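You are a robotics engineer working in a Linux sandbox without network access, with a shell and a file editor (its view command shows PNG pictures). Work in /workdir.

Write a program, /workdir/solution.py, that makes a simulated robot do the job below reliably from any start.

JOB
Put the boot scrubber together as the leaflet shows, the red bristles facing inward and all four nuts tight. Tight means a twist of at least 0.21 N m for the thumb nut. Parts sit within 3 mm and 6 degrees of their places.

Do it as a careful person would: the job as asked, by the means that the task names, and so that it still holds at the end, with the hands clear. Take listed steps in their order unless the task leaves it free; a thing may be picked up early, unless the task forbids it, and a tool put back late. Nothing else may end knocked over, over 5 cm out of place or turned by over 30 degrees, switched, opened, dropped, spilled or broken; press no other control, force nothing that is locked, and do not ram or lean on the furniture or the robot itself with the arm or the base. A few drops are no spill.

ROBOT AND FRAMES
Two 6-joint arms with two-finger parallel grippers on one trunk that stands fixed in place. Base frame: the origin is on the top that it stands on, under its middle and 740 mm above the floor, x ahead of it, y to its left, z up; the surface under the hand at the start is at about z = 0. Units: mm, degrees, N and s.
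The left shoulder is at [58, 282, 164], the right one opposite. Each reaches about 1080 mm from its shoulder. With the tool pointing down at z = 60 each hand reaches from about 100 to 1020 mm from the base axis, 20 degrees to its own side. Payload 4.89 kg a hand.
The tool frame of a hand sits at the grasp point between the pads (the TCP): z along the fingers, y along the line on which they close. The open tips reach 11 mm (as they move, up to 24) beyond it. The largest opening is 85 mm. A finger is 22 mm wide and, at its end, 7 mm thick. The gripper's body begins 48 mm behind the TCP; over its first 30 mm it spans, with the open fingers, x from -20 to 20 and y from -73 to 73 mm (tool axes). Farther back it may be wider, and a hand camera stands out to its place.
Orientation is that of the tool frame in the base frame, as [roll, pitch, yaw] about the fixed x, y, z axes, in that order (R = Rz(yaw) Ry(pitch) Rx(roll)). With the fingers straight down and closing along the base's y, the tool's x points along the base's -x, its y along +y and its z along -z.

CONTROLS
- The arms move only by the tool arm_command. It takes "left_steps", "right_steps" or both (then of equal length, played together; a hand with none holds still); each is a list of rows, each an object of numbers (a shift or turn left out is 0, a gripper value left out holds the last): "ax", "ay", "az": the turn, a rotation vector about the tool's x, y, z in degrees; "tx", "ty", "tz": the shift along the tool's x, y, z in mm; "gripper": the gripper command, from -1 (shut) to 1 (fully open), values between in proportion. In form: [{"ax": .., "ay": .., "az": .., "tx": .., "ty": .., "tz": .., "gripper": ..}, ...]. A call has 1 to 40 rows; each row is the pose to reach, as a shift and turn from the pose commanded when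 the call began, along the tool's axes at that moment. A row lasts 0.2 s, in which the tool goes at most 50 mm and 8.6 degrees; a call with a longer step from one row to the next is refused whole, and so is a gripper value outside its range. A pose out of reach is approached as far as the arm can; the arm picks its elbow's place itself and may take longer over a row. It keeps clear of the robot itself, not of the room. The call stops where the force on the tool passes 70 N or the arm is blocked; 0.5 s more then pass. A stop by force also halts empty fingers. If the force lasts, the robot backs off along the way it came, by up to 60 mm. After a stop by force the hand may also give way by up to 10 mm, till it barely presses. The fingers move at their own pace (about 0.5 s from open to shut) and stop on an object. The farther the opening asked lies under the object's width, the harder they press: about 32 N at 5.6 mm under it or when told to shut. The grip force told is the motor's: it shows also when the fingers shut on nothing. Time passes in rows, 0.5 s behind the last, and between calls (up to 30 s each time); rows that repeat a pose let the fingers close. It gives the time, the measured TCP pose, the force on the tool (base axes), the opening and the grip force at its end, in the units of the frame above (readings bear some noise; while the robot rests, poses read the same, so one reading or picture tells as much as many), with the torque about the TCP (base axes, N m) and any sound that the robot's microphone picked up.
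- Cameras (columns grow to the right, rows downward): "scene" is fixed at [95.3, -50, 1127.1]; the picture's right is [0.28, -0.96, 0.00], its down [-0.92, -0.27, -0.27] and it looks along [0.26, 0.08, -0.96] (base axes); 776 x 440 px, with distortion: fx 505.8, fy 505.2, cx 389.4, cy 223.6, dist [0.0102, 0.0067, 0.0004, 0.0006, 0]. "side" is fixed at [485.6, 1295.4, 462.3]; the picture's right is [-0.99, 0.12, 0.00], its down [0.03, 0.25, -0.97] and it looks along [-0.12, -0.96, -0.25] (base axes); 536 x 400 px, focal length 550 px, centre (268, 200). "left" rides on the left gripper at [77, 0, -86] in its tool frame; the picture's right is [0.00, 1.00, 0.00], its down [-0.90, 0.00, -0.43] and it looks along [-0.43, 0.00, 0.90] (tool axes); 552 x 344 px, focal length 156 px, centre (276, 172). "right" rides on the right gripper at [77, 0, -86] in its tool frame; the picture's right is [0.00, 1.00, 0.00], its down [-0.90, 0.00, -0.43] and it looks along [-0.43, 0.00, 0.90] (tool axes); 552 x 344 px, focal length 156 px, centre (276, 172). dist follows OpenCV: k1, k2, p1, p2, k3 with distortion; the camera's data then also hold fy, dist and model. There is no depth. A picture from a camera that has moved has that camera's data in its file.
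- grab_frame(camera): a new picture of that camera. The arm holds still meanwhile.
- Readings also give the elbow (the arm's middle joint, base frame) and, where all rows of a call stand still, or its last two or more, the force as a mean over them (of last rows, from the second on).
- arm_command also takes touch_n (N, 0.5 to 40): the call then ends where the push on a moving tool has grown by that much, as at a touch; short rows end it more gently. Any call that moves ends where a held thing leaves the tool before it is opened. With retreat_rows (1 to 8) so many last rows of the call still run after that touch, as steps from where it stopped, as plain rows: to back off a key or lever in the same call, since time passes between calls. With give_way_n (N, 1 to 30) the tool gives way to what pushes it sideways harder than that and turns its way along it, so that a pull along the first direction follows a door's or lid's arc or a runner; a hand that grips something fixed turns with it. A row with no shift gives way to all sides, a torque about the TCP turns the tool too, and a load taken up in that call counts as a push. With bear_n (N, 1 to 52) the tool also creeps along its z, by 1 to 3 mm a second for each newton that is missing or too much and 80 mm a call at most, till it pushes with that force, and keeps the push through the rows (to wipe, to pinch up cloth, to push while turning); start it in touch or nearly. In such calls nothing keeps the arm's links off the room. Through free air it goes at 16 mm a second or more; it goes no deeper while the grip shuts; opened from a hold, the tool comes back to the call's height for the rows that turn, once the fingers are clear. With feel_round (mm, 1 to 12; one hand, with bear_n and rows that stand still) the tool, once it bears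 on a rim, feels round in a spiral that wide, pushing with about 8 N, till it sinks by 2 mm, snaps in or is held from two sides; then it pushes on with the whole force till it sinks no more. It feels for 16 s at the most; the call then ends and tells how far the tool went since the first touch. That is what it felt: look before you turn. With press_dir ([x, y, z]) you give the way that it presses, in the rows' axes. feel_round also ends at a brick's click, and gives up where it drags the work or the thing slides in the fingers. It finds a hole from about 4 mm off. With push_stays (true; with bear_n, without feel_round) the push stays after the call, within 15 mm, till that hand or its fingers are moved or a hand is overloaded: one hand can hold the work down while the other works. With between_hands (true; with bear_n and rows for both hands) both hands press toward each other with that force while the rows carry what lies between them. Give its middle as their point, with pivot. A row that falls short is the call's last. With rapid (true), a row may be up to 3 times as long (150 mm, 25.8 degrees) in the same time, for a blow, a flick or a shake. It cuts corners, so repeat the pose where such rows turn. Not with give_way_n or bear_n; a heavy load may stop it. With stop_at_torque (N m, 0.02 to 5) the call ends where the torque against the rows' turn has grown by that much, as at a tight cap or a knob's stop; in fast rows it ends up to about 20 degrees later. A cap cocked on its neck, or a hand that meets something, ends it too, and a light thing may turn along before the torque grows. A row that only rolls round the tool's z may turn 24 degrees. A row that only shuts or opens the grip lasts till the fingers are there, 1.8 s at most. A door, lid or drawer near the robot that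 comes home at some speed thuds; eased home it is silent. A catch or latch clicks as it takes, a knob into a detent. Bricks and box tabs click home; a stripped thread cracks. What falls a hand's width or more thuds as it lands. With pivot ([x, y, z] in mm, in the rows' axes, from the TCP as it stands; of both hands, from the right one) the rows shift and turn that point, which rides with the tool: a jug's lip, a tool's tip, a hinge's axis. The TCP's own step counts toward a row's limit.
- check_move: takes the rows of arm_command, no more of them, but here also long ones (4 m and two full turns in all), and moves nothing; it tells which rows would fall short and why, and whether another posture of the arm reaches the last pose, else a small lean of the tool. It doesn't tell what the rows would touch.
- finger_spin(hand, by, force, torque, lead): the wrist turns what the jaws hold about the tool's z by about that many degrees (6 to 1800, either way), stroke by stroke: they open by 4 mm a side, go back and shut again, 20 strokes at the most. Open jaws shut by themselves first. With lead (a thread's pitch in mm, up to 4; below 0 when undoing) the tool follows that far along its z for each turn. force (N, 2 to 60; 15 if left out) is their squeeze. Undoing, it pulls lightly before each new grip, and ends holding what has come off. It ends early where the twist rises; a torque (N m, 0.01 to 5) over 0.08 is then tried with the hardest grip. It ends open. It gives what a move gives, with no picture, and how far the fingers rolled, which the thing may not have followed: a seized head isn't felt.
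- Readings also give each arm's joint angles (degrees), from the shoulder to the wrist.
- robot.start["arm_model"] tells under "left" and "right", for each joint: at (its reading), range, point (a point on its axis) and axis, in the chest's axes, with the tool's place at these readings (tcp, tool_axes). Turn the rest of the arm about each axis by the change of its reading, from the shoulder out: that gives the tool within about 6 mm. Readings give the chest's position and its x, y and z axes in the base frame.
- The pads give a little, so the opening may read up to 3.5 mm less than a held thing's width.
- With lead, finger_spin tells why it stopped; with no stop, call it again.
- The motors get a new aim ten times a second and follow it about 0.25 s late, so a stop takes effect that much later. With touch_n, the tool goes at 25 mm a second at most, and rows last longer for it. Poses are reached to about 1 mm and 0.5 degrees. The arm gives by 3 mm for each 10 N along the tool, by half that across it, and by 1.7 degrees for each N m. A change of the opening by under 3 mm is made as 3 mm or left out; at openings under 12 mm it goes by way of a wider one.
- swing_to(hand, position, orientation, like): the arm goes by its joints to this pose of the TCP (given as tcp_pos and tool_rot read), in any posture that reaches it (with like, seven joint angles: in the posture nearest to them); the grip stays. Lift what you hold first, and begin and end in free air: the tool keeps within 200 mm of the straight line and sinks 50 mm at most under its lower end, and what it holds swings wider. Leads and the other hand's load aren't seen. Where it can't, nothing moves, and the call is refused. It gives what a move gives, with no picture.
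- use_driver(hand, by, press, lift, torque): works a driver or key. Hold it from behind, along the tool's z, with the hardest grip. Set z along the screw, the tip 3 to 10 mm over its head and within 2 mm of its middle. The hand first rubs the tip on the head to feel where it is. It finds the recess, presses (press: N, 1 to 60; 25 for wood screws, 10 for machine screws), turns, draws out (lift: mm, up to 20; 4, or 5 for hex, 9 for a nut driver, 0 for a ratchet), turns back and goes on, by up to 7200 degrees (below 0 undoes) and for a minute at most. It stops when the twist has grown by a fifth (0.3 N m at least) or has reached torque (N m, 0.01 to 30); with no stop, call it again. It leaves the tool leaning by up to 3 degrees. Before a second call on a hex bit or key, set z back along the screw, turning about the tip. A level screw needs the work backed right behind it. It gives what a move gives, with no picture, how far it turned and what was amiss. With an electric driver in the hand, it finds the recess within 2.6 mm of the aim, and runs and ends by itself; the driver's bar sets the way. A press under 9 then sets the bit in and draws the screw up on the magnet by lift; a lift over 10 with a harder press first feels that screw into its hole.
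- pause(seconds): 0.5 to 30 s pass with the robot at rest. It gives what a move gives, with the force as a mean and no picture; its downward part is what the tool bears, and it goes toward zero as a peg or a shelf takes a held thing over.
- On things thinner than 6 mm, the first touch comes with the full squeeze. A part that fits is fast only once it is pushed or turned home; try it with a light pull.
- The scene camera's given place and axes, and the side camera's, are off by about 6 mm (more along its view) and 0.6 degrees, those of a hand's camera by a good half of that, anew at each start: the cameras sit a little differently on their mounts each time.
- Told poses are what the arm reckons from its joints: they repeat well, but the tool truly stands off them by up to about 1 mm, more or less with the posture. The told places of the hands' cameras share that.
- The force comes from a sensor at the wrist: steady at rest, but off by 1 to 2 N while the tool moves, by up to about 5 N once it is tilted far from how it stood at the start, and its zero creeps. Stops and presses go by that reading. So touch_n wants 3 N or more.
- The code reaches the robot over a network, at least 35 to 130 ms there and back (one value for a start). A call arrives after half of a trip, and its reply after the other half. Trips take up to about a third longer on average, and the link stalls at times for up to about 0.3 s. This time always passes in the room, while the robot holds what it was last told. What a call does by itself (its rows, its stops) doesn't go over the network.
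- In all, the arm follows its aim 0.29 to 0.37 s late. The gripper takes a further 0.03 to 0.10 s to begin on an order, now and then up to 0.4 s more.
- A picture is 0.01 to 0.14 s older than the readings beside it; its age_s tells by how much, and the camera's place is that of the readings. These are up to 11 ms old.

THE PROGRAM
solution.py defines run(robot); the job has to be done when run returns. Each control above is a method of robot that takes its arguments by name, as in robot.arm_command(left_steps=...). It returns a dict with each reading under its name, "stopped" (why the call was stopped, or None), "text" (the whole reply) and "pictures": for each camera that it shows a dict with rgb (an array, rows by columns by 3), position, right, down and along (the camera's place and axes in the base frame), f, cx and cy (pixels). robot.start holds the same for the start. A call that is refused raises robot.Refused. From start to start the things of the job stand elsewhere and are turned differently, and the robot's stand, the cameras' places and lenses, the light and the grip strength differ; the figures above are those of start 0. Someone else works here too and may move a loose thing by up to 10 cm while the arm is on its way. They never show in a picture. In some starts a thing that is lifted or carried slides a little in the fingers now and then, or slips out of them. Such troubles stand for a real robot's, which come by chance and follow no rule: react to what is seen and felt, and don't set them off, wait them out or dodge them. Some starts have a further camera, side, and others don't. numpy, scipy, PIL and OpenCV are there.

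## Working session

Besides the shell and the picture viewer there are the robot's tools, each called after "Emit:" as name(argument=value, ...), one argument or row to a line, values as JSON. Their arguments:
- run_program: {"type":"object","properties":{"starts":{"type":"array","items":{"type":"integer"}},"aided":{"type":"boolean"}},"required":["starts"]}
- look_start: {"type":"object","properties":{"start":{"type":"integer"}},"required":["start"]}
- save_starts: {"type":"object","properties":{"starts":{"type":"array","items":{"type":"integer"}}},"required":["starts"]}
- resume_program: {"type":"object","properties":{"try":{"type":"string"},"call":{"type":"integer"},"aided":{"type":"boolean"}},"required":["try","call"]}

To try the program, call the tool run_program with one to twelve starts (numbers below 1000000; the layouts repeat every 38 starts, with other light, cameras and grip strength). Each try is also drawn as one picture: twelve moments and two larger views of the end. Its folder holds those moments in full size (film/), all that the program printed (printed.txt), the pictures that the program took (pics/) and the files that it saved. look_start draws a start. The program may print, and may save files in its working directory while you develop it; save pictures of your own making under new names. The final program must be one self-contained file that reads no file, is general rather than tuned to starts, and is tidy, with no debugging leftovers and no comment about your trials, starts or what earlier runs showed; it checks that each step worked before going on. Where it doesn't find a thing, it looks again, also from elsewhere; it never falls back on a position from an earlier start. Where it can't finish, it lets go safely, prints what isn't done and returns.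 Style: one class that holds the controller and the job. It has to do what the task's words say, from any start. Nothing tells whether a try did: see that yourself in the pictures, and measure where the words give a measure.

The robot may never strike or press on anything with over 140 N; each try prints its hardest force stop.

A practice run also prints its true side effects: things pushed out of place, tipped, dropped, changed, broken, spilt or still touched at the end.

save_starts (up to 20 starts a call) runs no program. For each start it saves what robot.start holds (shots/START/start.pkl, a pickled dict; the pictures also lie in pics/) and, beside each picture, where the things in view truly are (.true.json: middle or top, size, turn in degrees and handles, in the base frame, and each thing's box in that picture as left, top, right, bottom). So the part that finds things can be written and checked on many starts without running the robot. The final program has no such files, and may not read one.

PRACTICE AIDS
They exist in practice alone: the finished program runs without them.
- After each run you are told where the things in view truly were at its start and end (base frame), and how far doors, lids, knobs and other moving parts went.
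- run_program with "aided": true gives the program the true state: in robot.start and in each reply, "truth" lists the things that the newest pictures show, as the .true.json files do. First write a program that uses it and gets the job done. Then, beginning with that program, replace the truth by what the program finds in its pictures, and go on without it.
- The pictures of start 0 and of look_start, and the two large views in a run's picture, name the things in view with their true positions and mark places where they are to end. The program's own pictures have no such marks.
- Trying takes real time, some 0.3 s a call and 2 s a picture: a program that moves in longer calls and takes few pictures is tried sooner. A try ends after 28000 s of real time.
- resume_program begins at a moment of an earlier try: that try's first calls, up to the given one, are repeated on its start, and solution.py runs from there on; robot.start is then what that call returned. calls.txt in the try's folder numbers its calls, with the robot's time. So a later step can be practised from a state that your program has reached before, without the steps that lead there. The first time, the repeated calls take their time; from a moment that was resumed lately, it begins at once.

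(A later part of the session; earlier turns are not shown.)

Emit:
run_program(
  starts=[200,201,202,203,204,205,206,207,208,209,210,211],
)

```text
start 200: the program ran to its end; ended at 2129 s after 744 calls; force stops 2, the hardest at 70 N; side effects: none; picture: runs/023_start200/film.png
truly, at the start (base frame, mm): boot scrubber base middle [190.0, 154.0, 57.0], turned -96.0 degrees; sole brush middle [155.0, 578.0, 23.0], turned -55.0 degrees; sole brush middle [357.0, 592.0, 23.0], turned 131.0 degrees; sole brush middle [286.0, 426.0, 23.0], turned 94.0 degrees; mud plate middle [456.0, 435.0, 32.0], turned -67.0 degrees; side brush middle [416.0, 25.0, 18.0], turned -86.0 degrees; side brush middle [438.0, -65.0, 18.0], turned 99.0 degrees; spacer sleeve middle [493.0, 615.0, 23.0], turned 126.0 degrees; spacer sleeve middle [363.0, 495.0, 23.0], turned -153.0 degrees; spacer sleeve middle [537.0, 470.0, 23.0], turned 21.0 degrees; spacer sleeve middle [421.0, 296.0, 23.0], turned 5.0 degrees; thumb nut middle [110.0, -78.0, 10.0], turned -124.0 degrees; thumb nut middle [313.0, -50.0, 10.0], turned 124.0 degrees; thumb nut middle [253.0, -52.0, 10.0], turned 5.0 degrees; thumb nut middle [367.0, -203.0, 10.0], turned 160.0 degrees; leaflet middle [647.0, 121.0, 133.0], turned -91.0 degrees
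truly, at the end (base frame, mm): boot scrubber base middle [207.0, 144.0, 57.0], turned -98.0 degrees; sole brush middle [227.0, 141.0, 39.0], turned -99.0 degrees; sole brush middle [284.0, 133.0, 39.0], turned 82.0 degrees; sole brush middle [170.0, 149.0, 39.0], turned 82.0 degrees; mud plate middle [122.0, 156.0, 42.0], turned -98.0 degrees; side brush middle [214.0, 55.0, 80.0], turned 82.0 degrees; side brush middle [239.0, 228.0, 80.0], turned -98.0 degrees; spacer sleeve middle [270.0, 34.0, 39.0], turned 116.0 degrees; spacer sleeve middle [184.0, 249.0, 39.0], turned -150.0 degrees; spacer sleeve middle [155.0, 50.0, 39.0], turned 14.0 degrees; spacer sleeve middle [299.0, 232.0, 39.0], turned -4.0 degrees; thumb nut middle [299.0, 232.0, 107.0], turned -104.0 degrees; thumb nut middle [155.0, 51.0, 107.0], turned 99.0 degrees; thumb nut middle [270.0, 34.0, 107.0], turned 3.0 degrees; thumb nut middle [184.0, 249.0, 107.0], turned 130.0 degrees

start 201: the program ran to its end; ended at 1622 s after 750 calls; force stops 0; side effects: none; picture: runs/023_start201/film.png
truly, at the start (base frame, mm): boot scrubber base middle [342.0, -40.0, 57.0], turned -92.0 degrees; sole brush middle [221.0, 398.0, 23.0], turned 39.0 degrees; sole brush middle [111.0, 49.0, 23.0], turned -92.0 degrees; sole brush middle [321.0, 234.0, 23.0], turned -86.0 degrees; mud plate middle [440.0, 215.0, 32.0], turned -102.0 degrees; side brush middle [369.0, -242.0, 18.0], turned 80.0 degrees; side brush middle [345.0, -363.0, 18.0], turned -92.0 degrees; spacer sleeve middle [375.0, 234.0, 23.0], turned 167.0 degrees; spacer sleeve middle [537.0, 214.0, 23.0], turned -34.0 degrees; spacer sleeve middle [386.0, 357.0, 23.0], turned 36.0 degrees; spacer sleeve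 middle [171.0, 205.0, 23.0], turned 174.0 degrees; thumb nut middle [117.0, -171.0, 10.0], turned 55.0 degrees; thumb nut middle [106.0, -235.0, 10.0], turned 43.0 degrees; thumb nut middle [261.0, -462.0, 10.0], turned -21.0 degrees; thumb nut middle [221.0, -330.0, 10.0], turned -57.0 degrees; leaflet middle [587.0, -121.0, 133.0], turned -94.0 degrees
truly, at the end (base frame, mm): boot scrubber base middle [341.0, -40.0, 57.0], turned -92.0 degrees; sole brush middle [361.0, -41.0, 39.0], turned 88.0 degrees; sole brush middle [420.0, -44.0, 39.0], turned -92.0 degrees; sole brush middle [303.0, -39.0, 39.0], turned -92.0 degrees; mud plate middle [256.0, -37.0, 42.0], turned -92.0 degrees; side brush middle [365.0, 47.0, 80.0], turned -92.0 degrees; side brush middle [358.0, -128.0, 80.0], turned 88.0 degrees; spacer sleeve middle [301.0, -139.0, 39.0], turned 175.0 degrees; spacer sleeve middle [423.0, 57.0, 39.0], turned -38.0 degrees; spacer sleeve middle [416.0, -144.0, 39.0], turned 95.0 degrees; spacer sleeve middle [307.0, 61.0, 39.0], turned 175.0 degrees; thumb nut middle [300.0, -139.0, 107.0], turned 43.0 degrees; thumb nut middle [416.0, -143.0, 107.0], turned 12.0 degrees; thumb nut middle [423.0, 57.0, 107.0], turned -54.0 degrees; thumb nut middle [307.0, 61.0, 107.0], turned -86.0 degrees

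start 202: the program ran to its end; ended at 192 s after 155 calls; force stops 0; side effects: none; picture: runs/023_start202/film.png
truly, at the start (base frame, mm): boot scrubber base middle [356.0, -21.0, 57.0], turned -87.0 degrees; sole brush middle [213.0, 263.0, 23.0], turned -100.0 degrees; sole brush middle [565.0, 334.0, 23.0], turned -77.0 degrees; sole brush middle [366.0, 197.0, 23.0], turned 22.0 degrees; mud plate middle [490.0, 247.0, 32.0], turned -89.0 degrees; side brush middle [430.0, -198.0, 18.0], turned -90.0 degrees; side brush middle [421.0, -280.0, 18.0], turned -93.0 degrees; spacer sleeve middle [344.0, 310.0, 23.0], turned -166.0 degrees; spacer sleeve middle [378.0, 420.0, 23.0], turned -26.0 degrees; spacer sleeve middle [430.0, 318.0, 23.0], turned -125.0 degrees; spacer sleeve middle [239.0, 432.0, 23.0], turned 95.0 degrees; thumb nut middle [396.0, -397.0, 10.0], turned 24.0 degrees; thumb nut middle [281.0, -230.0, 10.0], turned 0.0 degrees; thumb nut middle [158.0, -297.0, 10.0], turned 61.0 degrees; thumb nut middle [191.0, -83.0, 10.0], turned 36.0 degrees; leaflet middle [623.0, -174.0, 133.0], turned -90.0 degrees
truly, at the end (base frame, mm): boot scrubber base middle [356.0, -21.0, 57.0], turned -87.0 degrees; sole brush middle [213.0, 263.0, 23.0], turned -100.0 degrees; sole brush middle [565.0, 334.0, 23.0], turned -77.0 degrees; sole brush middle [345.0, 199.0, 23.0], turned 120.0 degrees; mud plate middle [490.0, 247.0, 32.0], turned -89.0 degrees; side brush middle [430.0, -198.0, 18.0], turned -90.0 degrees; side brush middle [421.0, -280.0, 18.0], turned -93.0 degrees; spacer sleeve middle [344.0, 310.0, 23.0], turned -166.0 degrees; spacer sleeve middle [378.0, 420.0, 23.0], turned -26.0 degrees; spacer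 sleeve middle [430.0, 318.0, 23.0], turned -125.0 degrees; spacer sleeve middle [239.0, 432.0, 23.0], turned 95.0 degrees; thumb nut middle [396.0, -397.0, 10.0], turned 24.0 degrees; thumb nut middle [281.0, -230.0, 10.0], turned 0.0 degrees; thumb nut middle [158.0, -297.0, 10.0], turned 61.0 degrees; thumb nut middle [191.0, -83.0, 10.0], turned 36.0 degrees
Stopped: the base could not be measured. Not fitted: 3 x sole brush, 1 x mud plate, 4 x spacer sleeve, 2 x side brush, 4 x thumb nut.

start 203: the program ran to its end; ended at 1333 s after 621 calls; force stops 0; side effects: none; picture: runs/023_start203/film.png
truly, at the start (base frame, mm): boot scrubber base middle [388.0, -11.0, 57.0], turned -92.0 degrees; sole brush middle [208.0, 279.0, 23.0], turned 148.0 degrees; sole brush middle [332.0, 239.0, 23.0], turned -82.0 degrees; sole brush middle [428.0, 243.0, 23.0], turned 74.0 degrees; mud plate middle [504.0, 245.0, 32.0], turned -87.0 degrees; side brush middle [387.0, -223.0, 18.0], turned -92.0 degrees; side brush middle [443.0, -330.0, 18.0], turned 92.0 degrees; spacer sleeve middle [257.0, 396.0, 23.0], turned -58.0 degrees; spacer sleeve middle [192.0, 447.0, 23.0], turned 90.0 degrees; spacer sleeve middle [375.0, 364.0, 23.0], turned 61.0 degrees; spacer sleeve middle [330.0, 426.0, 23.0], turned 8.0 degrees; thumb nut middle [366.0, -447.0, 10.0], turned 166.0 degrees; thumb nut middle [501.0, -401.0, 10.0], turned -55.0 degrees; thumb nut middle [308.0, -292.0, 10.0], turned 43.0 degrees; thumb nut middle [80.0, -151.0, 10.0], turned 118.0 degrees; leaflet middle [649.0, -88.0, 133.0], turned -89.0 degrees
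truly, at the end (base frame, mm): boot scrubber base middle [387.0, -12.0, 57.0], turned -92.0 degrees; sole brush middle [407.0, -12.0, 39.0], turned 88.0 degrees; sole brush middle [349.0, -10.0, 39.0], turned -92.0 degrees; sole brush middle [465.0, -14.0, 39.0], turned 88.0 degrees; mud plate middle [302.0, -9.0, 42.0], turned -92.0 degrees; side brush middle [403.0, -100.0, 80.0], turned 88.0 degrees; side brush middle [410.0, 76.0, 80.0], turned -92.0 degrees; spacer sleeve middle [469.0, 86.0, 39.0], turned -55.0 degrees; spacer sleeve middle [353.0, 89.0, 39.0], turned 88.0 degrees; spacer sleeve middle [462.0, -115.0, 39.0], turned 66.0 degrees; spacer sleeve middle [346.0, -111.0, 39.0], turned 6.0 degrees; thumb nut middle [346.0, -110.0, 107.0], turned 139.0 degrees; thumb nut middle [462.0, -114.0, 107.0], turned -74.0 degrees; thumb nut middle [469.0, 85.0, 107.0], turned 20.0 degrees; thumb nut middle [353.0, 90.0, 107.0], turned 96.0 degrees

start 204: the program ran to its end; ended at 1376 s after 599 calls; force stops 0; side effects: none; picture: runs/023_start204/film.png
truly, at the start (base frame, mm): boot scrubber base middle [395.0, 89.0, 57.0], turned -90.0 degrees; sole brush middle [182.0, 279.0, 23.0], turned -92.0 degrees; sole brush middle [296.0, 302.0, 23.0], turned -70.0 degrees; sole brush middle [407.0, 329.0, 23.0], turned -120.0 degrees; mud plate middle [497.0, 341.0, 32.0], turned -89.0 degrees; side brush middle [492.0, -170.0, 18.0], turned -45.0 degrees; side brush middle [418.0, -395.0, 18.0], turned 91.0 degrees; spacer sleeve middle [445.0, 439.0, 23.0], turned 12.0 degrees; spacer sleeve middle [395.0, 456.0, 23.0], turned -176.0 degrees; spacer sleeve middle [512.0, 453.0, 23.0], turned 119.0 degrees; spacer sleeve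 middle [338.0, 514.0, 23.0], turned -62.0 degrees; thumb nut middle [118.0, -150.0, 10.0], turned -83.0 degrees; thumb nut middle [376.0, -285.0, 10.0], turned 95.0 degrees; thumb nut middle [157.0, -269.0, 10.0], turned -59.0 degrees; thumb nut middle [537.0, -324.0, 10.0], turned 31.0 degrees; slotted holder middle [497.0, 341.0, 12.0], turned -89.0 degrees
truly, at the end (base frame, mm): boot scrubber base middle [394.0, 89.0, 57.0], turned -90.0 degrees; sole brush middle [414.0, 90.0, 39.0], turned -90.0 degrees; sole brush middle [357.0, 89.0, 39.0], turned -90.0 degrees; sole brush middle [473.0, 88.0, 39.0], turned -91.0 degrees; mud plate middle [309.0, 90.0, 42.0], turned -90.0 degrees; side brush middle [416.0, 177.0, 80.0], turned -90.0 degrees; side brush middle [415.0, 2.0, 80.0], turned 90.0 degrees; spacer sleeve middle [357.0, 190.0, 39.0], turned 10.0 degrees; spacer sleeve middle [356.0, -11.0, 39.0], turned 126.0 degrees; spacer sleeve middle [473.0, 189.0, 39.0], turned 112.0 degrees; spacer sleeve middle [472.0, -11.0, 39.0], turned -52.0 degrees; thumb nut middle [474.0, 189.0, 107.0], turned -101.0 degrees; thumb nut middle [472.0, -11.0, 107.0], turned 82.0 degrees; thumb nut middle [358.0, 189.0, 107.0], turned -81.0 degrees; thumb nut middle [356.0, -11.0, 107.0], turned 18.0 degrees

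start 205: the program ran to its end; ended at 1500 s after 652 calls; force stops 0; side effects: none; picture: runs/023_start205/film.png
truly, at the start (base frame, mm): boot scrubber base middle [245.0, 22.0, 57.0], turned 169.0 degrees; sole brush middle [98.0, 251.0, 23.0], turned 67.0 degrees; sole brush middle [338.0, 464.0, 23.0], turned -122.0 degrees; sole brush middle [294.0, 302.0, 23.0], turned -136.0 degrees; mud plate middle [421.0, 291.0, 32.0], turned -90.0 degrees; side brush middle [376.0, -197.0, 18.0], turned -85.0 degrees; side brush middle [334.0, -319.0, 18.0], turned -106.0 degrees; spacer sleeve middle [189.0, 188.0, 23.0], turned -103.0 degrees; spacer sleeve middle [594.0, 174.0, 23.0], turned 130.0 degrees; spacer sleeve middle [543.0, 348.0, 23.0], turned 163.0 degrees; spacer sleeve middle [485.0, 317.0, 23.0], turned -35.0 degrees; thumb nut middle [176.0, -478.0, 10.0], turned 47.0 degrees; thumb nut middle [154.0, -168.0, 10.0], turned -118.0 degrees; thumb nut middle [445.0, -421.0, 10.0], turned -161.0 degrees; thumb nut middle [193.0, -356.0, 10.0], turned 32.0 degrees; leaflet middle [576.0, -80.0, 133.0], turned -91.0 degrees
truly, at the end (base frame, mm): boot scrubber base middle [245.0, 20.0, 57.0], turned 169.0 degrees; sole brush middle [240.0, 0.0, 39.0], turned -11.0 degrees; sole brush middle [230.0, -57.0, 39.0], turned 169.0 degrees; sole brush middle [251.0, 57.0, 39.0], turned 169.0 degrees; mud plate middle [261.0, 104.0, 42.0], turned -11.0 degrees; side brush middle [155.0, 17.0, 80.0], turned -11.0 degrees; side brush middle [327.0, -16.0, 80.0], turned 169.0 degrees; spacer sleeve middle [328.0, -76.0, 39.0], turned -99.0 degrees; spacer sleeve middle [351.0, 38.0, 39.0], turned 131.0 degrees; spacer sleeve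 middle [132.0, -38.0, 39.0], turned 167.0 degrees; spacer sleeve middle [154.0, 77.0, 39.0], turned -33.0 degrees; thumb nut middle [328.0, -76.0, 107.0], turned 23.0 degrees; thumb nut middle [132.0, -38.0, 107.0], turned -152.0 degrees; thumb nut middle [153.0, 76.0, 107.0], turned -78.0 degrees; thumb nut middle [350.0, 38.0, 107.0], turned 13.0 degrees

start 206: the program ran to its end; ended at 1516 s after 902 calls; force stops 0; side effects: none; picture: runs/023_start206/film.png
truly, at the start (base frame, mm): boot scrubber base middle [308.0, 20.0, 57.0], turned -90.0 degrees; sole brush middle [91.0, 195.0, 23.0], turned -124.0 degrees; sole brush middle [504.0, 450.0, 23.0], turned 22.0 degrees; sole brush middle [347.0, 274.0, 23.0], turned -96.0 degrees; mud plate middle [440.0, 280.0, 32.0], turned -101.0 degrees; side brush middle [380.0, -148.0, 18.0], turned -90.0 degrees; side brush middle [322.0, -288.0, 18.0], turned 11.0 degrees; spacer sleeve middle [255.0, 223.0, 23.0], turned -103.0 degrees; spacer sleeve middle [302.0, 375.0, 23.0], turned 50.0 degrees; spacer sleeve middle [588.0, 224.0, 23.0], turned -76.0 degrees; spacer sleeve middle [290.0, 518.0, 23.0], turned 14.0 degrees; thumb nut middle [224.0, -242.0, 10.0], turned -92.0 degrees; thumb nut middle [205.0, -295.0, 10.0], turned 172.0 degrees; thumb nut middle [153.0, -118.0, 10.0], turned -77.0 degrees; thumb nut middle [450.0, -444.0, 10.0], turned 53.0 degrees; leaflet middle [594.0, -61.0, 133.0], turned -88.0 degrees
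truly, at the end (base frame, mm): boot scrubber base middle [307.0, 19.0, 57.0], turned -90.0 degrees; sole brush middle [328.0, 19.0, 39.0], turned -91.0 degrees; sole brush middle [386.0, 18.0, 39.0], turned 90.0 degrees; sole brush middle [269.0, 20.0, 39.0], turned -90.0 degrees; mud plate middle [222.0, 21.0, 42.0], turned -91.0 degrees; side brush middle [330.0, 107.0, 80.0], turned -90.0 degrees; side brush middle [327.0, -69.0, 80.0], turned 90.0 degrees; spacer sleeve middle [269.0, -80.0, 39.0], turned -104.0 degrees; spacer sleeve middle [387.0, 118.0, 39.0], turned 51.0 degrees; spacer sleeve middle [271.0, 119.0, 39.0], turned -83.0 degrees; spacer sleeve middle [385.0, -82.0, 39.0], turned 6.0 degrees; thumb nut middle [387.0, 119.0, 107.0], turned -151.0 degrees; thumb nut middle [271.0, 120.0, 107.0], turned 160.0 degrees; thumb nut middle [385.0, -81.0, 107.0], turned -98.0 degrees; thumb nut middle [269.0, -80.0, 107.0], turned 32.0 degrees

start 207: the program ran to its end; ended at 1415 s after 620 calls; force stops 0; side effects: none; picture: runs/023_start207/film.png
truly, at the start (base frame, mm): boot scrubber base middle [328.0, 48.0, 57.0], turned -92.0 degrees; sole brush middle [186.0, 313.0, 23.0], turned -124.0 degrees; sole brush middle [305.0, 314.0, 23.0], turned -104.0 degrees; sole brush middle [378.0, 275.0, 23.0], turned -86.0 degrees; mud plate middle [440.0, 304.0, 32.0], turned -90.0 degrees; side brush middle [275.0, -138.0, 18.0], turned -101.0 degrees; side brush middle [278.0, -257.0, 18.0], turned -78.0 degrees; spacer sleeve middle [411.0, 547.0, 23.0], turned 59.0 degrees; spacer sleeve middle [248.0, 461.0, 23.0], turned 92.0 degrees; spacer sleeve middle [295.0, 452.0, 23.0], turned 112.0 degrees; spacer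 sleeve middle [536.0, 252.0, 23.0], turned 162.0 degrees; thumb nut middle [126.0, 80.0, 10.0], turned 133.0 degrees; thumb nut middle [307.0, -390.0, 10.0], turned 90.0 degrees; thumb nut middle [88.0, -303.0, 10.0], turned 131.0 degrees; thumb nut middle [359.0, -421.0, 10.0], turned 6.0 degrees; leaflet middle [588.0, -22.0, 133.0], turned -94.0 degrees
truly, at the end (base frame, mm): boot scrubber base middle [327.0, 48.0, 57.0], turned -92.0 degrees; sole brush middle [348.0, 47.0, 39.0], turned 87.0 degrees; sole brush middle [406.0, 45.0, 39.0], turned -93.0 degrees; sole brush middle [290.0, 49.0, 39.0], turned -93.0 degrees; mud plate middle [242.0, 51.0, 42.0], turned -93.0 degrees; side brush middle [352.0, 135.0, 80.0], turned -92.0 degrees; side brush middle [345.0, -41.0, 80.0], turned 88.0 degrees; spacer sleeve middle [285.0, -51.0, 39.0], turned 65.0 degrees; spacer sleeve middle [294.0, 149.0, 39.0], turned 90.0 degrees; spacer sleeve middle [410.0, 145.0, 39.0], turned 110.0 degrees; spacer sleeve middle [402.0, -55.0, 39.0], turned 160.0 degrees; thumb nut middle [401.0, -55.0, 107.0], turned 114.0 degrees; thumb nut middle [410.0, 145.0, 107.0], turned 61.0 degrees; thumb nut middle [294.0, 150.0, 107.0], turned 108.0 degrees; thumb nut middle [285.0, -50.0, 107.0], turned -22.0 degrees

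start 208: the program ran to its end; ended at 1468 s after 694 calls; force stops 0; side effects: none; picture: runs/023_start208/film.png
truly, at the start (base frame, mm): boot scrubber base middle [282.0, -32.0, 57.0], turned 1.0 degrees; sole brush middle [213.0, 375.0, 23.0], turned 80.0 degrees; sole brush middle [274.0, 209.0, 23.0], turned 89.0 degrees; sole brush middle [330.0, 433.0, 23.0], turned -98.0 degrees; mud plate middle [344.0, 213.0, 32.0], turned -80.0 degrees; side brush middle [332.0, -193.0, 18.0], turned -92.0 degrees; side brush middle [222.0, -305.0, 18.0], turned -106.0 degrees; spacer sleeve middle [111.0, 23.0, 23.0], turned 70.0 degrees; spacer sleeve middle [27.0, 236.0, 23.0], turned -167.0 degrees; spacer sleeve middle [212.0, 265.0, 23.0], turned 46.0 degrees; spacer sleeve middle [442.0, 253.0, 23.0], turned -175.0 degrees; thumb nut middle [1.0, -97.0, 10.0], turned 43.0 degrees; thumb nut middle [505.0, -396.0, 10.0], turned 10.0 degrees; thumb nut middle [364.0, -310.0, 10.0], turned 48.0 degrees; thumb nut middle [255.0, -450.0, 10.0], turned 80.0 degrees; leaflet middle [553.0, -98.0, 133.0], turned -90.0 degrees
truly, at the end (base frame, mm): boot scrubber base middle [281.0, -33.0, 57.0], turned 1.0 degrees; sole brush middle [281.0, -12.0, 39.0], turned 1.0 degrees; sole brush middle [282.0, -70.0, 39.0], turned 0.0 degrees; sole brush middle [280.0, 46.0, 39.0], turned -180.0 degrees; mud plate middle [282.0, -118.0, 42.0], turned 0.0 degrees; side brush middle [368.0, -10.0, 80.0], turned -180.0 degrees; side brush middle [193.0, -14.0, 80.0], turned 1.0 degrees; spacer sleeve middle [380.0, 47.0, 39.0], turned 71.0 degrees; spacer sleeve middle [181.0, 45.0, 39.0], turned -174.0 degrees; spacer sleeve middle [181.0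, -71.0, 39.0], turned 38.0 degrees; spacer sleeve middle [381.0, -70.0, 39.0], turned -174.0 degrees; thumb nut middle [180.0, 45.0, 107.0], turned 23.0 degrees; thumb nut middle [380.0, 47.0, 107.0], turned -12.0 degrees; thumb nut middle [381.0, -69.0, 107.0], turned 24.0 degrees; thumb nut middle [181.0, -71.0, 107.0], turned 62.0 degrees

start 209: the program ran to its end; ended at 1403 s after 621 calls; force stops 0; side effects: none; picture: runs/023_start209/film.png
truly, at the start (base frame, mm): boot scrubber base middle [397.0, -6.0, 57.0], turned -96.0 degrees; sole brush middle [469.0, 492.0, 23.0], turned 101.0 degrees; sole brush middle [348.0, 213.0, 23.0], turned -85.0 degrees; sole brush middle [140.0, 238.0, 23.0], turned -148.0 degrees; mud plate middle [455.0, 240.0, 32.0], turned -79.0 degrees; side brush middle [359.0, -423.0, 18.0], turned -17.0 degrees; side brush middle [537.0, -452.0, 18.0], turned 117.0 degrees; spacer sleeve middle [566.0, 202.0, 23.0], turned -93.0 degrees; spacer sleeve middle [203.0, 357.0, 23.0], turned 124.0 degrees; spacer sleeve middle [577.0, 340.0, 23.0], turned -135.0 degrees; spacer sleeve middle [339.0, 341.0, 23.0], turned -117.0 degrees; thumb nut middle [152.0, -117.0, 10.0], turned -177.0 degrees; thumb nut middle [244.0, -181.0, 10.0], turned -56.0 degrees; thumb nut middle [239.0, -312.0, 10.0], turned 70.0 degrees; thumb nut middle [423.0, -192.0, 10.0], turned -152.0 degrees; leaflet middle [644.0, -75.0, 133.0], turned -89.0 degrees
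truly, at the end (base frame, mm): boot scrubber base middle [396.0, -6.0, 57.0], turned -96.0 degrees; sole brush middle [359.0, -3.0, 39.0], turned 84.0 degrees; sole brush middle [475.0, -14.0, 39.0], turned -96.0 degrees; sole brush middle [416.0, -9.0, 39.0], turned -96.0 degrees; mud plate middle [311.0, 3.0, 42.0], turned -96.0 degrees; side brush middle [407.0, -96.0, 80.0], turned 84.0 degrees; side brush middle [426.0, 79.0, 80.0], turned -96.0 degrees; spacer sleeve middle [485.0, 85.0, 39.0], turned -99.0 degrees; spacer sleeve middle [370.0, 97.0, 39.0], turned 121.0 degrees; spacer sleeve middle [348.0, -102.0, 39.0], turned -141.0 degrees; spacer sleeve middle [464.0, -113.0, 39.0], turned -120.0 degrees; thumb nut middle [484.0, 85.0, 107.0], turned 147.0 degrees; thumb nut middle [464.0, -114.0, 107.0], turned -92.0 degrees; thumb nut middle [369.0, 97.0, 107.0], turned 43.0 degrees; thumb nut middle [348.0, -102.0, 107.0], turned 173.0 degrees

start 210: the program ran to its end; ended at 1550 s after 686 calls; force stops 0; side effects: none; picture: runs/023_start210/film.png
truly, at the start (base frame, mm): boot scrubber base middle [349.0, -5.0, 57.0], turned 86.0 degrees; sole brush middle [170.0, 127.0, 23.0], turned -101.0 degrees; sole brush middle [327.0, 464.0, 23.0], turned 112.0 degrees; sole brush middle [407.0, 246.0, 23.0], turned -102.0 degrees; mud plate middle [497.0, 272.0, 32.0], turned -79.0 degrees; side brush middle [455.0, -256.0, 18.0], turned -28.0 degrees; side brush middle [293.0, -334.0, 18.0], turned -111.0 degrees; spacer sleeve middle [527.0, 413.0, 23.0], turned -173.0 degrees; spacer sleeve middle [565.0, 317.0, 23.0], turned 14.0 degrees; spacer sleeve middle [289.0, 314.0, 23.0], turned -164.0 degrees; spacer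 sleeve middle [178.0, 326.0, 23.0], turned 14.0 degrees; thumb nut middle [432.0, -399.0, 10.0], turned -176.0 degrees; thumb nut middle [278.0, -186.0, 10.0], turned -177.0 degrees; thumb nut middle [564.0, -406.0, 10.0], turned 70.0 degrees; thumb nut middle [373.0, -431.0, 10.0], turned 8.0 degrees; slotted holder middle [497.0, 272.0, 12.0], turned -79.0 degrees
truly, at the end (base frame, mm): boot scrubber base middle [349.0, -5.0, 57.0], turned 86.0 degrees; sole brush middle [329.0, -5.0, 39.0], turned -94.0 degrees; sole brush middle [270.0, 0.0, 39.0], turned 86.0 degrees; sole brush middle [386.0, -8.0, 39.0], turned -94.0 degrees; mud plate middle [434.0, -12.0, 42.0], turned -94.0 degrees; side brush middle [334.0, 83.0, 80.0], turned -94.0 degrees; side brush middle [323.0, -92.0, 80.0], turned 86.0 degrees; spacer sleeve middle [393.0, 91.0, 39.0], turned -176.0 degrees; spacer sleeve middle [277.0, 99.0, 39.0], turned -117.0 degrees; spacer sleeve middle [263.0, -100.0, 39.0], turned -178.0 degrees; spacer sleeve middle [380.0, -108.0, 39.0], turned 2.0 degrees; thumb nut middle [263.0, -100.0, 107.0], turned 156.0 degrees; thumb nut middle [393.0, 92.0, 107.0], turned 149.0 degrees; thumb nut middle [277.0, 100.0, 107.0], turned 26.0 degrees; thumb nut middle [379.0, -108.0, 107.0], turned -19.0 degrees

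start 211: the program ran to its end; ended at 1407 s after 674 calls; force stops 0; side effects: none; picture: runs/023_start211/film.png
truly, at the start (base frame, mm): boot scrubber base middle [390.0, -22.0, 57.0], turned -96.0 degrees; sole brush middle [562.0, 427.0, 23.0], turned 116.0 degrees; sole brush middle [270.0, 464.0, 23.0], turned 17.0 degrees; sole brush middle [383.0, 212.0, 23.0], turned -94.0 degrees; mud plate middle [462.0, 251.0, 32.0], turned -92.0 degrees; side brush middle [237.0, -337.0, 18.0], turned -153.0 degrees; side brush middle [397.0, -337.0, 18.0], turned -102.0 degrees; spacer sleeve middle [203.0, 73.0, 23.0], turned 74.0 degrees; spacer sleeve middle [389.0, 390.0, 23.0], turned 135.0 degrees; spacer sleeve middle [162.0, 298.0, 23.0], turned 60.0 degrees; spacer sleeve middle [220.0, 149.0, 23.0], turned -138.0 degrees; thumb nut middle [76.0, -83.0, 10.0], turned 70.0 degrees; thumb nut middle [276.0, -211.0, 10.0], turned -16.0 degrees; thumb nut middle [416.0, -226.0, 10.0], turned -66.0 degrees; thumb nut middle [297.0, -473.0, 10.0], turned 162.0 degrees; leaflet middle [637.0, -94.0, 133.0], turned -91.0 degrees
truly, at the end (base frame, mm): boot scrubber base middle [389.0, -22.0, 57.0], turned -96.0 degrees; sole brush middle [468.0, -30.0, 39.0], turned 84.0 degrees; sole brush middle [409.0, -24.0, 39.0], turned 84.0 degrees; sole brush middle [351.0, -18.0, 39.0], turned -96.0 degrees; mud plate middle [304.0, -13.0, 42.0], turned -96.0 degrees; side brush middle [419.0, 63.0, 80.0], turned -96.0 degrees; side brush middle [400.0, -111.0, 80.0], turned 84.0 degrees; spacer sleeve middle [456.0, -130.0, 39.0], turned 67.0 degrees; spacer sleeve middle [340.0, -117.0, 39.0], turned 136.0 degrees; spacer sleeve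 middle [363.0, 81.0, 39.0], turned 46.0 degrees; spacer sleeve middle [479.0, 68.0, 39.0], turned -132.0 degrees; thumb nut middle [456.0, -130.0, 107.0], turned 43.0 degrees; thumb nut middle [341.0, -117.0, 107.0], turned -51.0 degrees; thumb nut middle [478.0, 68.0, 107.0], turned -90.0 degrees; thumb nut middle [363.0, 81.0, 107.0], turned 135.0 degrees
```

```bash
cd /workdir && ls && diff solution.py old/final_a.py && wc -l solution.py && ls runs/023_start202 && cat runs/023_start202/printed.txt && tail -40 runs/023_start202/calls.txt
```

```text
__pycache__
cal0.pkl
cal9.pkl
ev.py
final.py
g1.py
g2.py
g3.py
g4.py
geo.py
kin0.py
lib0.py
mk.sh
mock.py
mont.py
old
pics
plan.py
runs
shots
solution.py
src
st.py
start0
sub.py
t1.py
t10.py
t11.py
t12.py
t13.py
t14.py
t15.py
t16.py
t17.py
t18.py
t19.py
t2.py
t20.py
t21.py
t22.py
t23.py
t24.py
t25.py
t26.py
t27.py
t28.py
t29.py
t3.py
t30.py
t31.py
t4.py
t5.py
t6.py
t7.py
t8.py
t9.py
tplan.py
tr.py
v
vt.py
1485 solution.py
calls.txt
film
film.png
pics
printed.txt
solution.py
Stopped: the base could not be measured. Not fitted: 3 x sole brush, 1 x mud plate, 4 x spacer sleeve, 2 x side brush, 4 x thumb nut.
116 139.4 s check_move
117 143.6 s arm_command
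118 147.7 s arm_command
119 148.7 s pause
120 148.7 s grab_frame
121 149.0 s check_move
122 150.8 s arm_command
123 151.8 s pause
124 151.8 s grab_frame
125 152.1 s check_move
126 155.2 s arm_command
127 156.4 s pause
128 156.4 s grab_frame
129 156.7 s check_move
130 159.8 s arm_command
131 160.9 s pause
132 160.9 s grab_frame
133 161.2 s check_move
134 162.9 s arm_command
135 163.9 s pause
136 164.0 s grab_frame
137 164.2 s check_move
138 167.3 s arm_command
139 168.4 s pause
140 168.4 s grab_frame
141 170.4 s check_move
142 172.1 s arm_command
143 173.2 s arm_command
144 174.2 s pause
145 178.4 s arm_command
146 179.3 s arm_command
147 180.4 s arm_command
148 182.2 s arm_command
149 182.5 s check_move
150 184.0 s arm_command
151 185.1 s pause
152 185.1 s grab_frame
153 187.2 s check_move
154 188.3 s arm_command
155 192.4 s arm_command
```

```bash
cd /workdir && cat src/e_look.py
```

```text
    # ---------------------------------------------------------------- looking

    def assembly(self):
        """The base and what has been fitted to it, in the frame of the base."""
        return MODELS["base"] + [solid for kind, seat in self.fitted for solid in placed(MODELS[kind], frame(*seat))]

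    def backdrop(self):
        solids = [] if self.holder is None else placed(MODELS["holder"], self.holder)
        if self.leaflet is not None:
            solids += placed(MODELS["leaflet"], self.leaflet @ frame(pitch=LEAFLET_LEAN))
        return solids

    def scene(self, hand):
        return self.backdrop() + (placed(self.assembly(), self.base[hand]) if self.base else [])

    def view_of(self, hand, picture):
        body = [solid for side in SIDE for solid in arm_solids(side, self.state[side])]
        return make_view(picture, self.mount[hand], tool_frame(self.state[hand]), self.width(hand), body, self.scene(hand))

    def look(self, hand):
        self.settle(hand)
        return self.view_of(hand, self.call("grab_frame", camera=hand)["pictures"][hand])

    def look_from(self, hand, states):
        """A view from the first of the states that the hand gets to, or None."""
        for state in states[:3] + states[3:30:6]:
            if self.travel(hand, state, None if self.load[hand] else WIDE_OPEN):
                return self.look(hand)
        return None

    def get_bearings(self):
        """Finds the leaflet and, roughly, the base."""
        pictures = self.robot.start["pictures"]
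        views = [self.view_of(hand, pictures[camera]) for hand, camera in [*zip(SIDE, SIDE), ("left", "scene")]]
        for y, hand in itertools.product((330, 150, 0), SIDE):
            sureness, self.leaflet = find_leaflet(views)
            bases = [base for view in views for base in find_things(view, [BASE], self.backdrop(), BENCH_MIDDLE, 380, count=2)
                     if base.score > LIKELY]
            if bases:
                self.base = dict.fromkeys(SIDE, max(bases, key=lambda base: base.score).pose)
            if bases and sureness > FAINT:
                return
            self.leaflet = None
            view = self.look_from(hand, [mirrored([330, y, z, 0, 0, 0], hand) for z in (320, 380)])
            views += [view] if view else []
        raise RuntimeError("the base or the leaflet was not found")

    def spot_base(self, hand):
        """Finds the base anew in one view from above, and gives that view."""
        middle = self.base[hand][:3, 3]
        view = self.look_from(hand, self.viewpoints(hand, middle, (340, 400), (80, 140), self.state[hand][3]))
        found = find_things(view, [BASE], self.backdrop(), middle, 160, count=2) if view else []
        if found:
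            self.base[hand] = max(found, key=lambda thing: thing.score).pose
        return view

    def spot_holder(self, view):
        """Notes where the empty holder is, if the view shows that clearly."""
        found = [thing for thing in find_things(view, [HOLDER], [], self.holder[:3, 3], 110, count=2) if thing.score > CLEAR]
        if found:
            self.holder = min(found, key=lambda thing: apart(thing.pose, self.holder) - 300 * thing.score).pose

    def locate_base(self, hand, mount=None):
        """Measures the base from all round; the mount of the hand's camera is measured too if it is given."""
        views = [self.spot_base(hand)]
        base = self.base[hand]
        aims = [(turn, (0, 0, BASE_TOP), (260, 330, 400), (60, 20, 120)) for turn in (0, 180)]
        aims += [(-90 * np.sign(y), (x, y, STUD_TOP), (125, 160, 200, 250), (45, 0, 90)) for x, y in STUDS]
        for turn, point, heights, offsets in sorted(aims, key=lambda aim: SIDE[hand] * wrap(yaw_of(base) + aim[0])):
            states = self.viewpoints(hand, apply(base, point), heights, offsets, wrap(yaw_of(base) + turn))
            views.append(self.look_from(hand, states))
        views = [view for view in views if view]
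        base = align(views, self.assembly(), base, sliding(base), self.backdrop(), (6, 5, 4, 3, 2, 1.4, 1, 1, 1), mount)
        scores = [likeness(view, placed(self.assembly(), base), self.backdrop()) for view in views]
        if len(views) < 3 or np.median(scores) < TRACE:
            raise RuntimeError("the base could not be measured")
        self.base[hand] = base

    def survey(self, hand):
        """Notes the parts on the hand's side of the bench."""
        views = [self.look_from(hand, [mirrored(raised(state, by), hand) for by in (0, 60)]) for state in LOOKOUTS]
        self.locate_base(hand, self.mount[hand])
        for view in filter(None, views):
            self.review(hand, view, view.told[:3, 3], 340)

    def needed(self, kind):
        return len(KIT[kind].seats) - sum(kind == other for other, _ in self.fitted)

    def forget(self, part):
        self.loose = [other for other in self.loose if other is not part]

    def misses(self, part):
        """How often such a part was expected there in vain."""
        return sum(part.kind == old.kind and norm((middle_of(part) - middle_of(old))[:2]) < 30 for old in self.hunt.vacant)

    def review(self, hand, view, middle, radius, fallen=None):
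        """Brings the loose parts up to date with the view round the middle.

        A kind that may have fallen is looked for in every way that it can lie, also on the base and the holder.
        """
        def close(part):
            return norm(middle_of(part) - view.told[:3, 3]) < 230

        def over(place, size, part):
            return (np.abs(apply(np.linalg.inv(place), middle_of(part))[:2]) < np.divide(size, 2)[:2]).all()

        def credible(part):
            middle = middle_of(part)
            behind, beside = apply(np.linalg.inv(self.leaflet), middle)[:2]
            twins = [apply(self.base[hand], seat[:3]) + UP * KIT[kind].size[2] / 2
                     for kind, seat in self.fitted if kind == part.kind]
            expected = any(part.rest is old.rest and norm((part.pose - old.pose)[:3, 3]) < 6 for old in before)
            return (part.score > (FAINT if expected else LIKELY if close(part) else 0.48) + 0.12 * max(self.misses(part) - 1, 0)
                    and behind < 150 * (abs(beside) > LEAFLET_SIZE[0] / 2) and all(norm(middle - twin) > 22 for twin in twins)
                    and (middle[2] > BASE_TOP or not over(place, BASE.size, part)))

        rests = [rest for rest in RESTS if self.needed(rest.kind) and (rest.upright or rest.kind == fallen)
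                 and (rest.kind != "mud plate" or (rest is IN_HOLDER) == (self.holder is None))]
        if fallen and self.holder is not None:
            self.spot_holder(view)
        before, scene, place = self.loose, self.scene(hand), self.base[hand] @ np.linalg.inv(BASE.pose)
        found = find_things(view, rests, scene, middle, radius, count=radius // 55)
        for part in before:
            if (close(part) and norm((middle_of(part) - middle)[:2]) < radius - 20 and lies_level(part) and not part.stray
                    and in_sight(view, solids_of([part])) > 0.85):
                found.append(judged(view, part.rest, part.pose, scene))
                part.score = min(part.score, found[-1].score, FAINT) * (apart(found[-1].pose, part.pose) < 10)
                if part.score < TRACE:
                    self.forget(part)
        tops = {seat[2] + KIT[kind].size[2] for kind, seat in self.fitted if "brush" in kind}
        for support, size, floors in ((place, BASE.size, {10, 21} | tops), (self.holder, HOLDER.size, {3, 21})):
            if fallen and support is not None and norm((support[:3, 3] - middle)[:2]) < radius + 120:
                found += [part for part in find_things(view, [rest for rest in rests if rest.kind == fallen], scene,
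                                                       support[:3, 3], size[0] / 2 + 90, floors, count=3)
                          if over(support, size + KIT[fallen].size[0], part)]
        self.loose = merged(view, self.loose, list(filter(credible, found)))

    def begin_search(self, point):
        self.hunt = Record(focus=point, turns=[0, 150], visits=np.zeros(len(SEARCH_SPOTS)), vacant=[])

    def search(self, kind, views=0):
        """Looks on until enough parts of the kind are known, but at least so many times.

        It looks at the focus from two sides, and then goes over the whole bench twice.
        """
        hunt = self.hunt
        while views > 0 or sum(part.kind == kind for part in self.loose) < self.needed(kind):
            sweeps = hunt.visits.min()
            if hunt.turns:
                point, turn = hunt.focus * [1, 1, 0], hunt.turns.pop(0)
            elif sweeps < 2:
                if hunt.visits.max() == sweeps == 1:
                    hunt.vacant = []
                spot = np.argmin(norm(SEARCH_SPOTS - hunt.focus) + 1e4 * hunt.visits)
                point, turn = SEARCH_SPOTS[spot] + sweeps * np.array([-70, 100, 0]), 60 * sweeps
                hunt.visits[spot] += 1
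            else:
                return
            hand = max(SIDE, key=lambda side: SIDE[side] * (point[1] - self.state[side][1] / 5))
            view = self.look_from(hand, self.viewpoints(hand, point, (250, 320, 400), (30, 90, 170), self.state[hand][3] + turn))
            if view:
                known = [part for part in self.loose if not part.stray]
                self.review(hand, view, point, 240, kind)
                for part in self.loose:
                    part.stray = not any(part.rest is old.rest and apart(part.pose, old.pose) < 20 for old in known)
                views -= 1

    def inspect(self, hand, part, heading):
        """The part as a close look shows it, or None if it isn't there."""
        top, heading = middle_of(part) + UP * part.rest.size[2] / 2, heading + 100 * self.misses(part)
        heights = np.roll((135, 175, 225, 300)[part.stray:], 2 * self.misses(part))
        view = self.look_from(hand, self.viewpoints(hand, top, heights, (35, 77, 120, 0), heading))
        part.score = 0.0
        if view:
            self.review(hand, view, top, 170, part.kind if part.stray or not part.rest.upright else None)
        self.forget(part)
        again = [other for other in self.loose if other.kind == part.kind and norm((middle_of(other) - top)[:2]) < 35]
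        if again:
            seen = min(again, key=lambda other: norm(middle_of(other) - top))
            seen.stray = part.stray
            if not seen.stray or self.confirm(hand, seen, view):
                return seen
            self.forget(seen)
        self.hunt.vacant.append(part)
        self.hunt.focus, self.hunt.turns = top, [0, 150]
        return None

    def confirm(self, hand, part, view):
        """Whether a second view also shows a fallen part; the two tell if it lies on or against something."""
        def scores(pose):
            return [likeness(each, placed(part.rest.model, pose), scene, **part.rest.leeway) for each in (view, other)]

        other = self.look_from(hand, self.viewpoints(hand, middle_of(part), (180, 220, 270), (90, 50), self.state[hand][3] + 120))
        if other is None:
            return True
        scene = self.scene(hand) + solids_of([thing for thing in self.loose if thing is not part])
        if lies_level(part) and self.clearance(hand, outline_of(part), part).min() > 15:
            return min(scores(part.pose)) > TRACE
        ray, half = middle_of(part) - view.told[:3, 3], KIT[part.kind].size[2] / 2
        starts = [frame(*(rise * ray / ray[2])) @ part.pose @ frame(z=half, pitch=pitch) @ frame(z=-half)
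                  for rise in (-28, -12, 0, 12, 24, 38) for pitch in (-25, 0, 25) if floor_of(part) + rise > -13]
        pose = max((align([view, other], part.rest.model, start, np.eye(6)[:5 if KIT[part.kind].round else 6], scene,
                          (5, 4, 4, 3, 3, 2, 2, 1.4, 1.4, 1, 1)) for start in starts), key=lambda pose: sum(scores(pose)))
        differs = tilt_of(pose @ np.linalg.inv(part.pose)) > 8 or abs((pose - part.pose)[2, 3]) > 2.5
        if differs and sum(scores(pose)) > sum(scores(part.pose)) + 0.04:
            part.pose = pose
        return min(scores(part.pose)) > TRACE

    def shows(self, hand, view, model, pose, within, turning=True):
        """Whether the view, as far as it can tell, agrees that the model is at the pose."""
        scene = self.scene(hand) + solids_of([part for part in self.loose if part.pose is not pose])
        if in_sight(view, placed(model, pose)) < CLEAR:
            return True
        seen = align([view], model, pose, sliding(pose, turning), scene, (2, 2, 1.4, 1))
        return apart(seen, pose) < within and likeness(view, placed(model, seen), scene) > FAINT

    def base_stayed(self, hand, view):
        load, base = self.load[hand], self.base[hand]
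        scene = self.backdrop() + solids_of(self.loose) + placed(MODELS[load.kind], view.tool @ load.held)
        seen = align([view], self.assembly(), base, sliding(base), scene, (6, 5, 4, 3, 2))
        return apart(seen, base) < 6 and likeness(view, placed(self.assembly(), seen), scene) > TRACE
```

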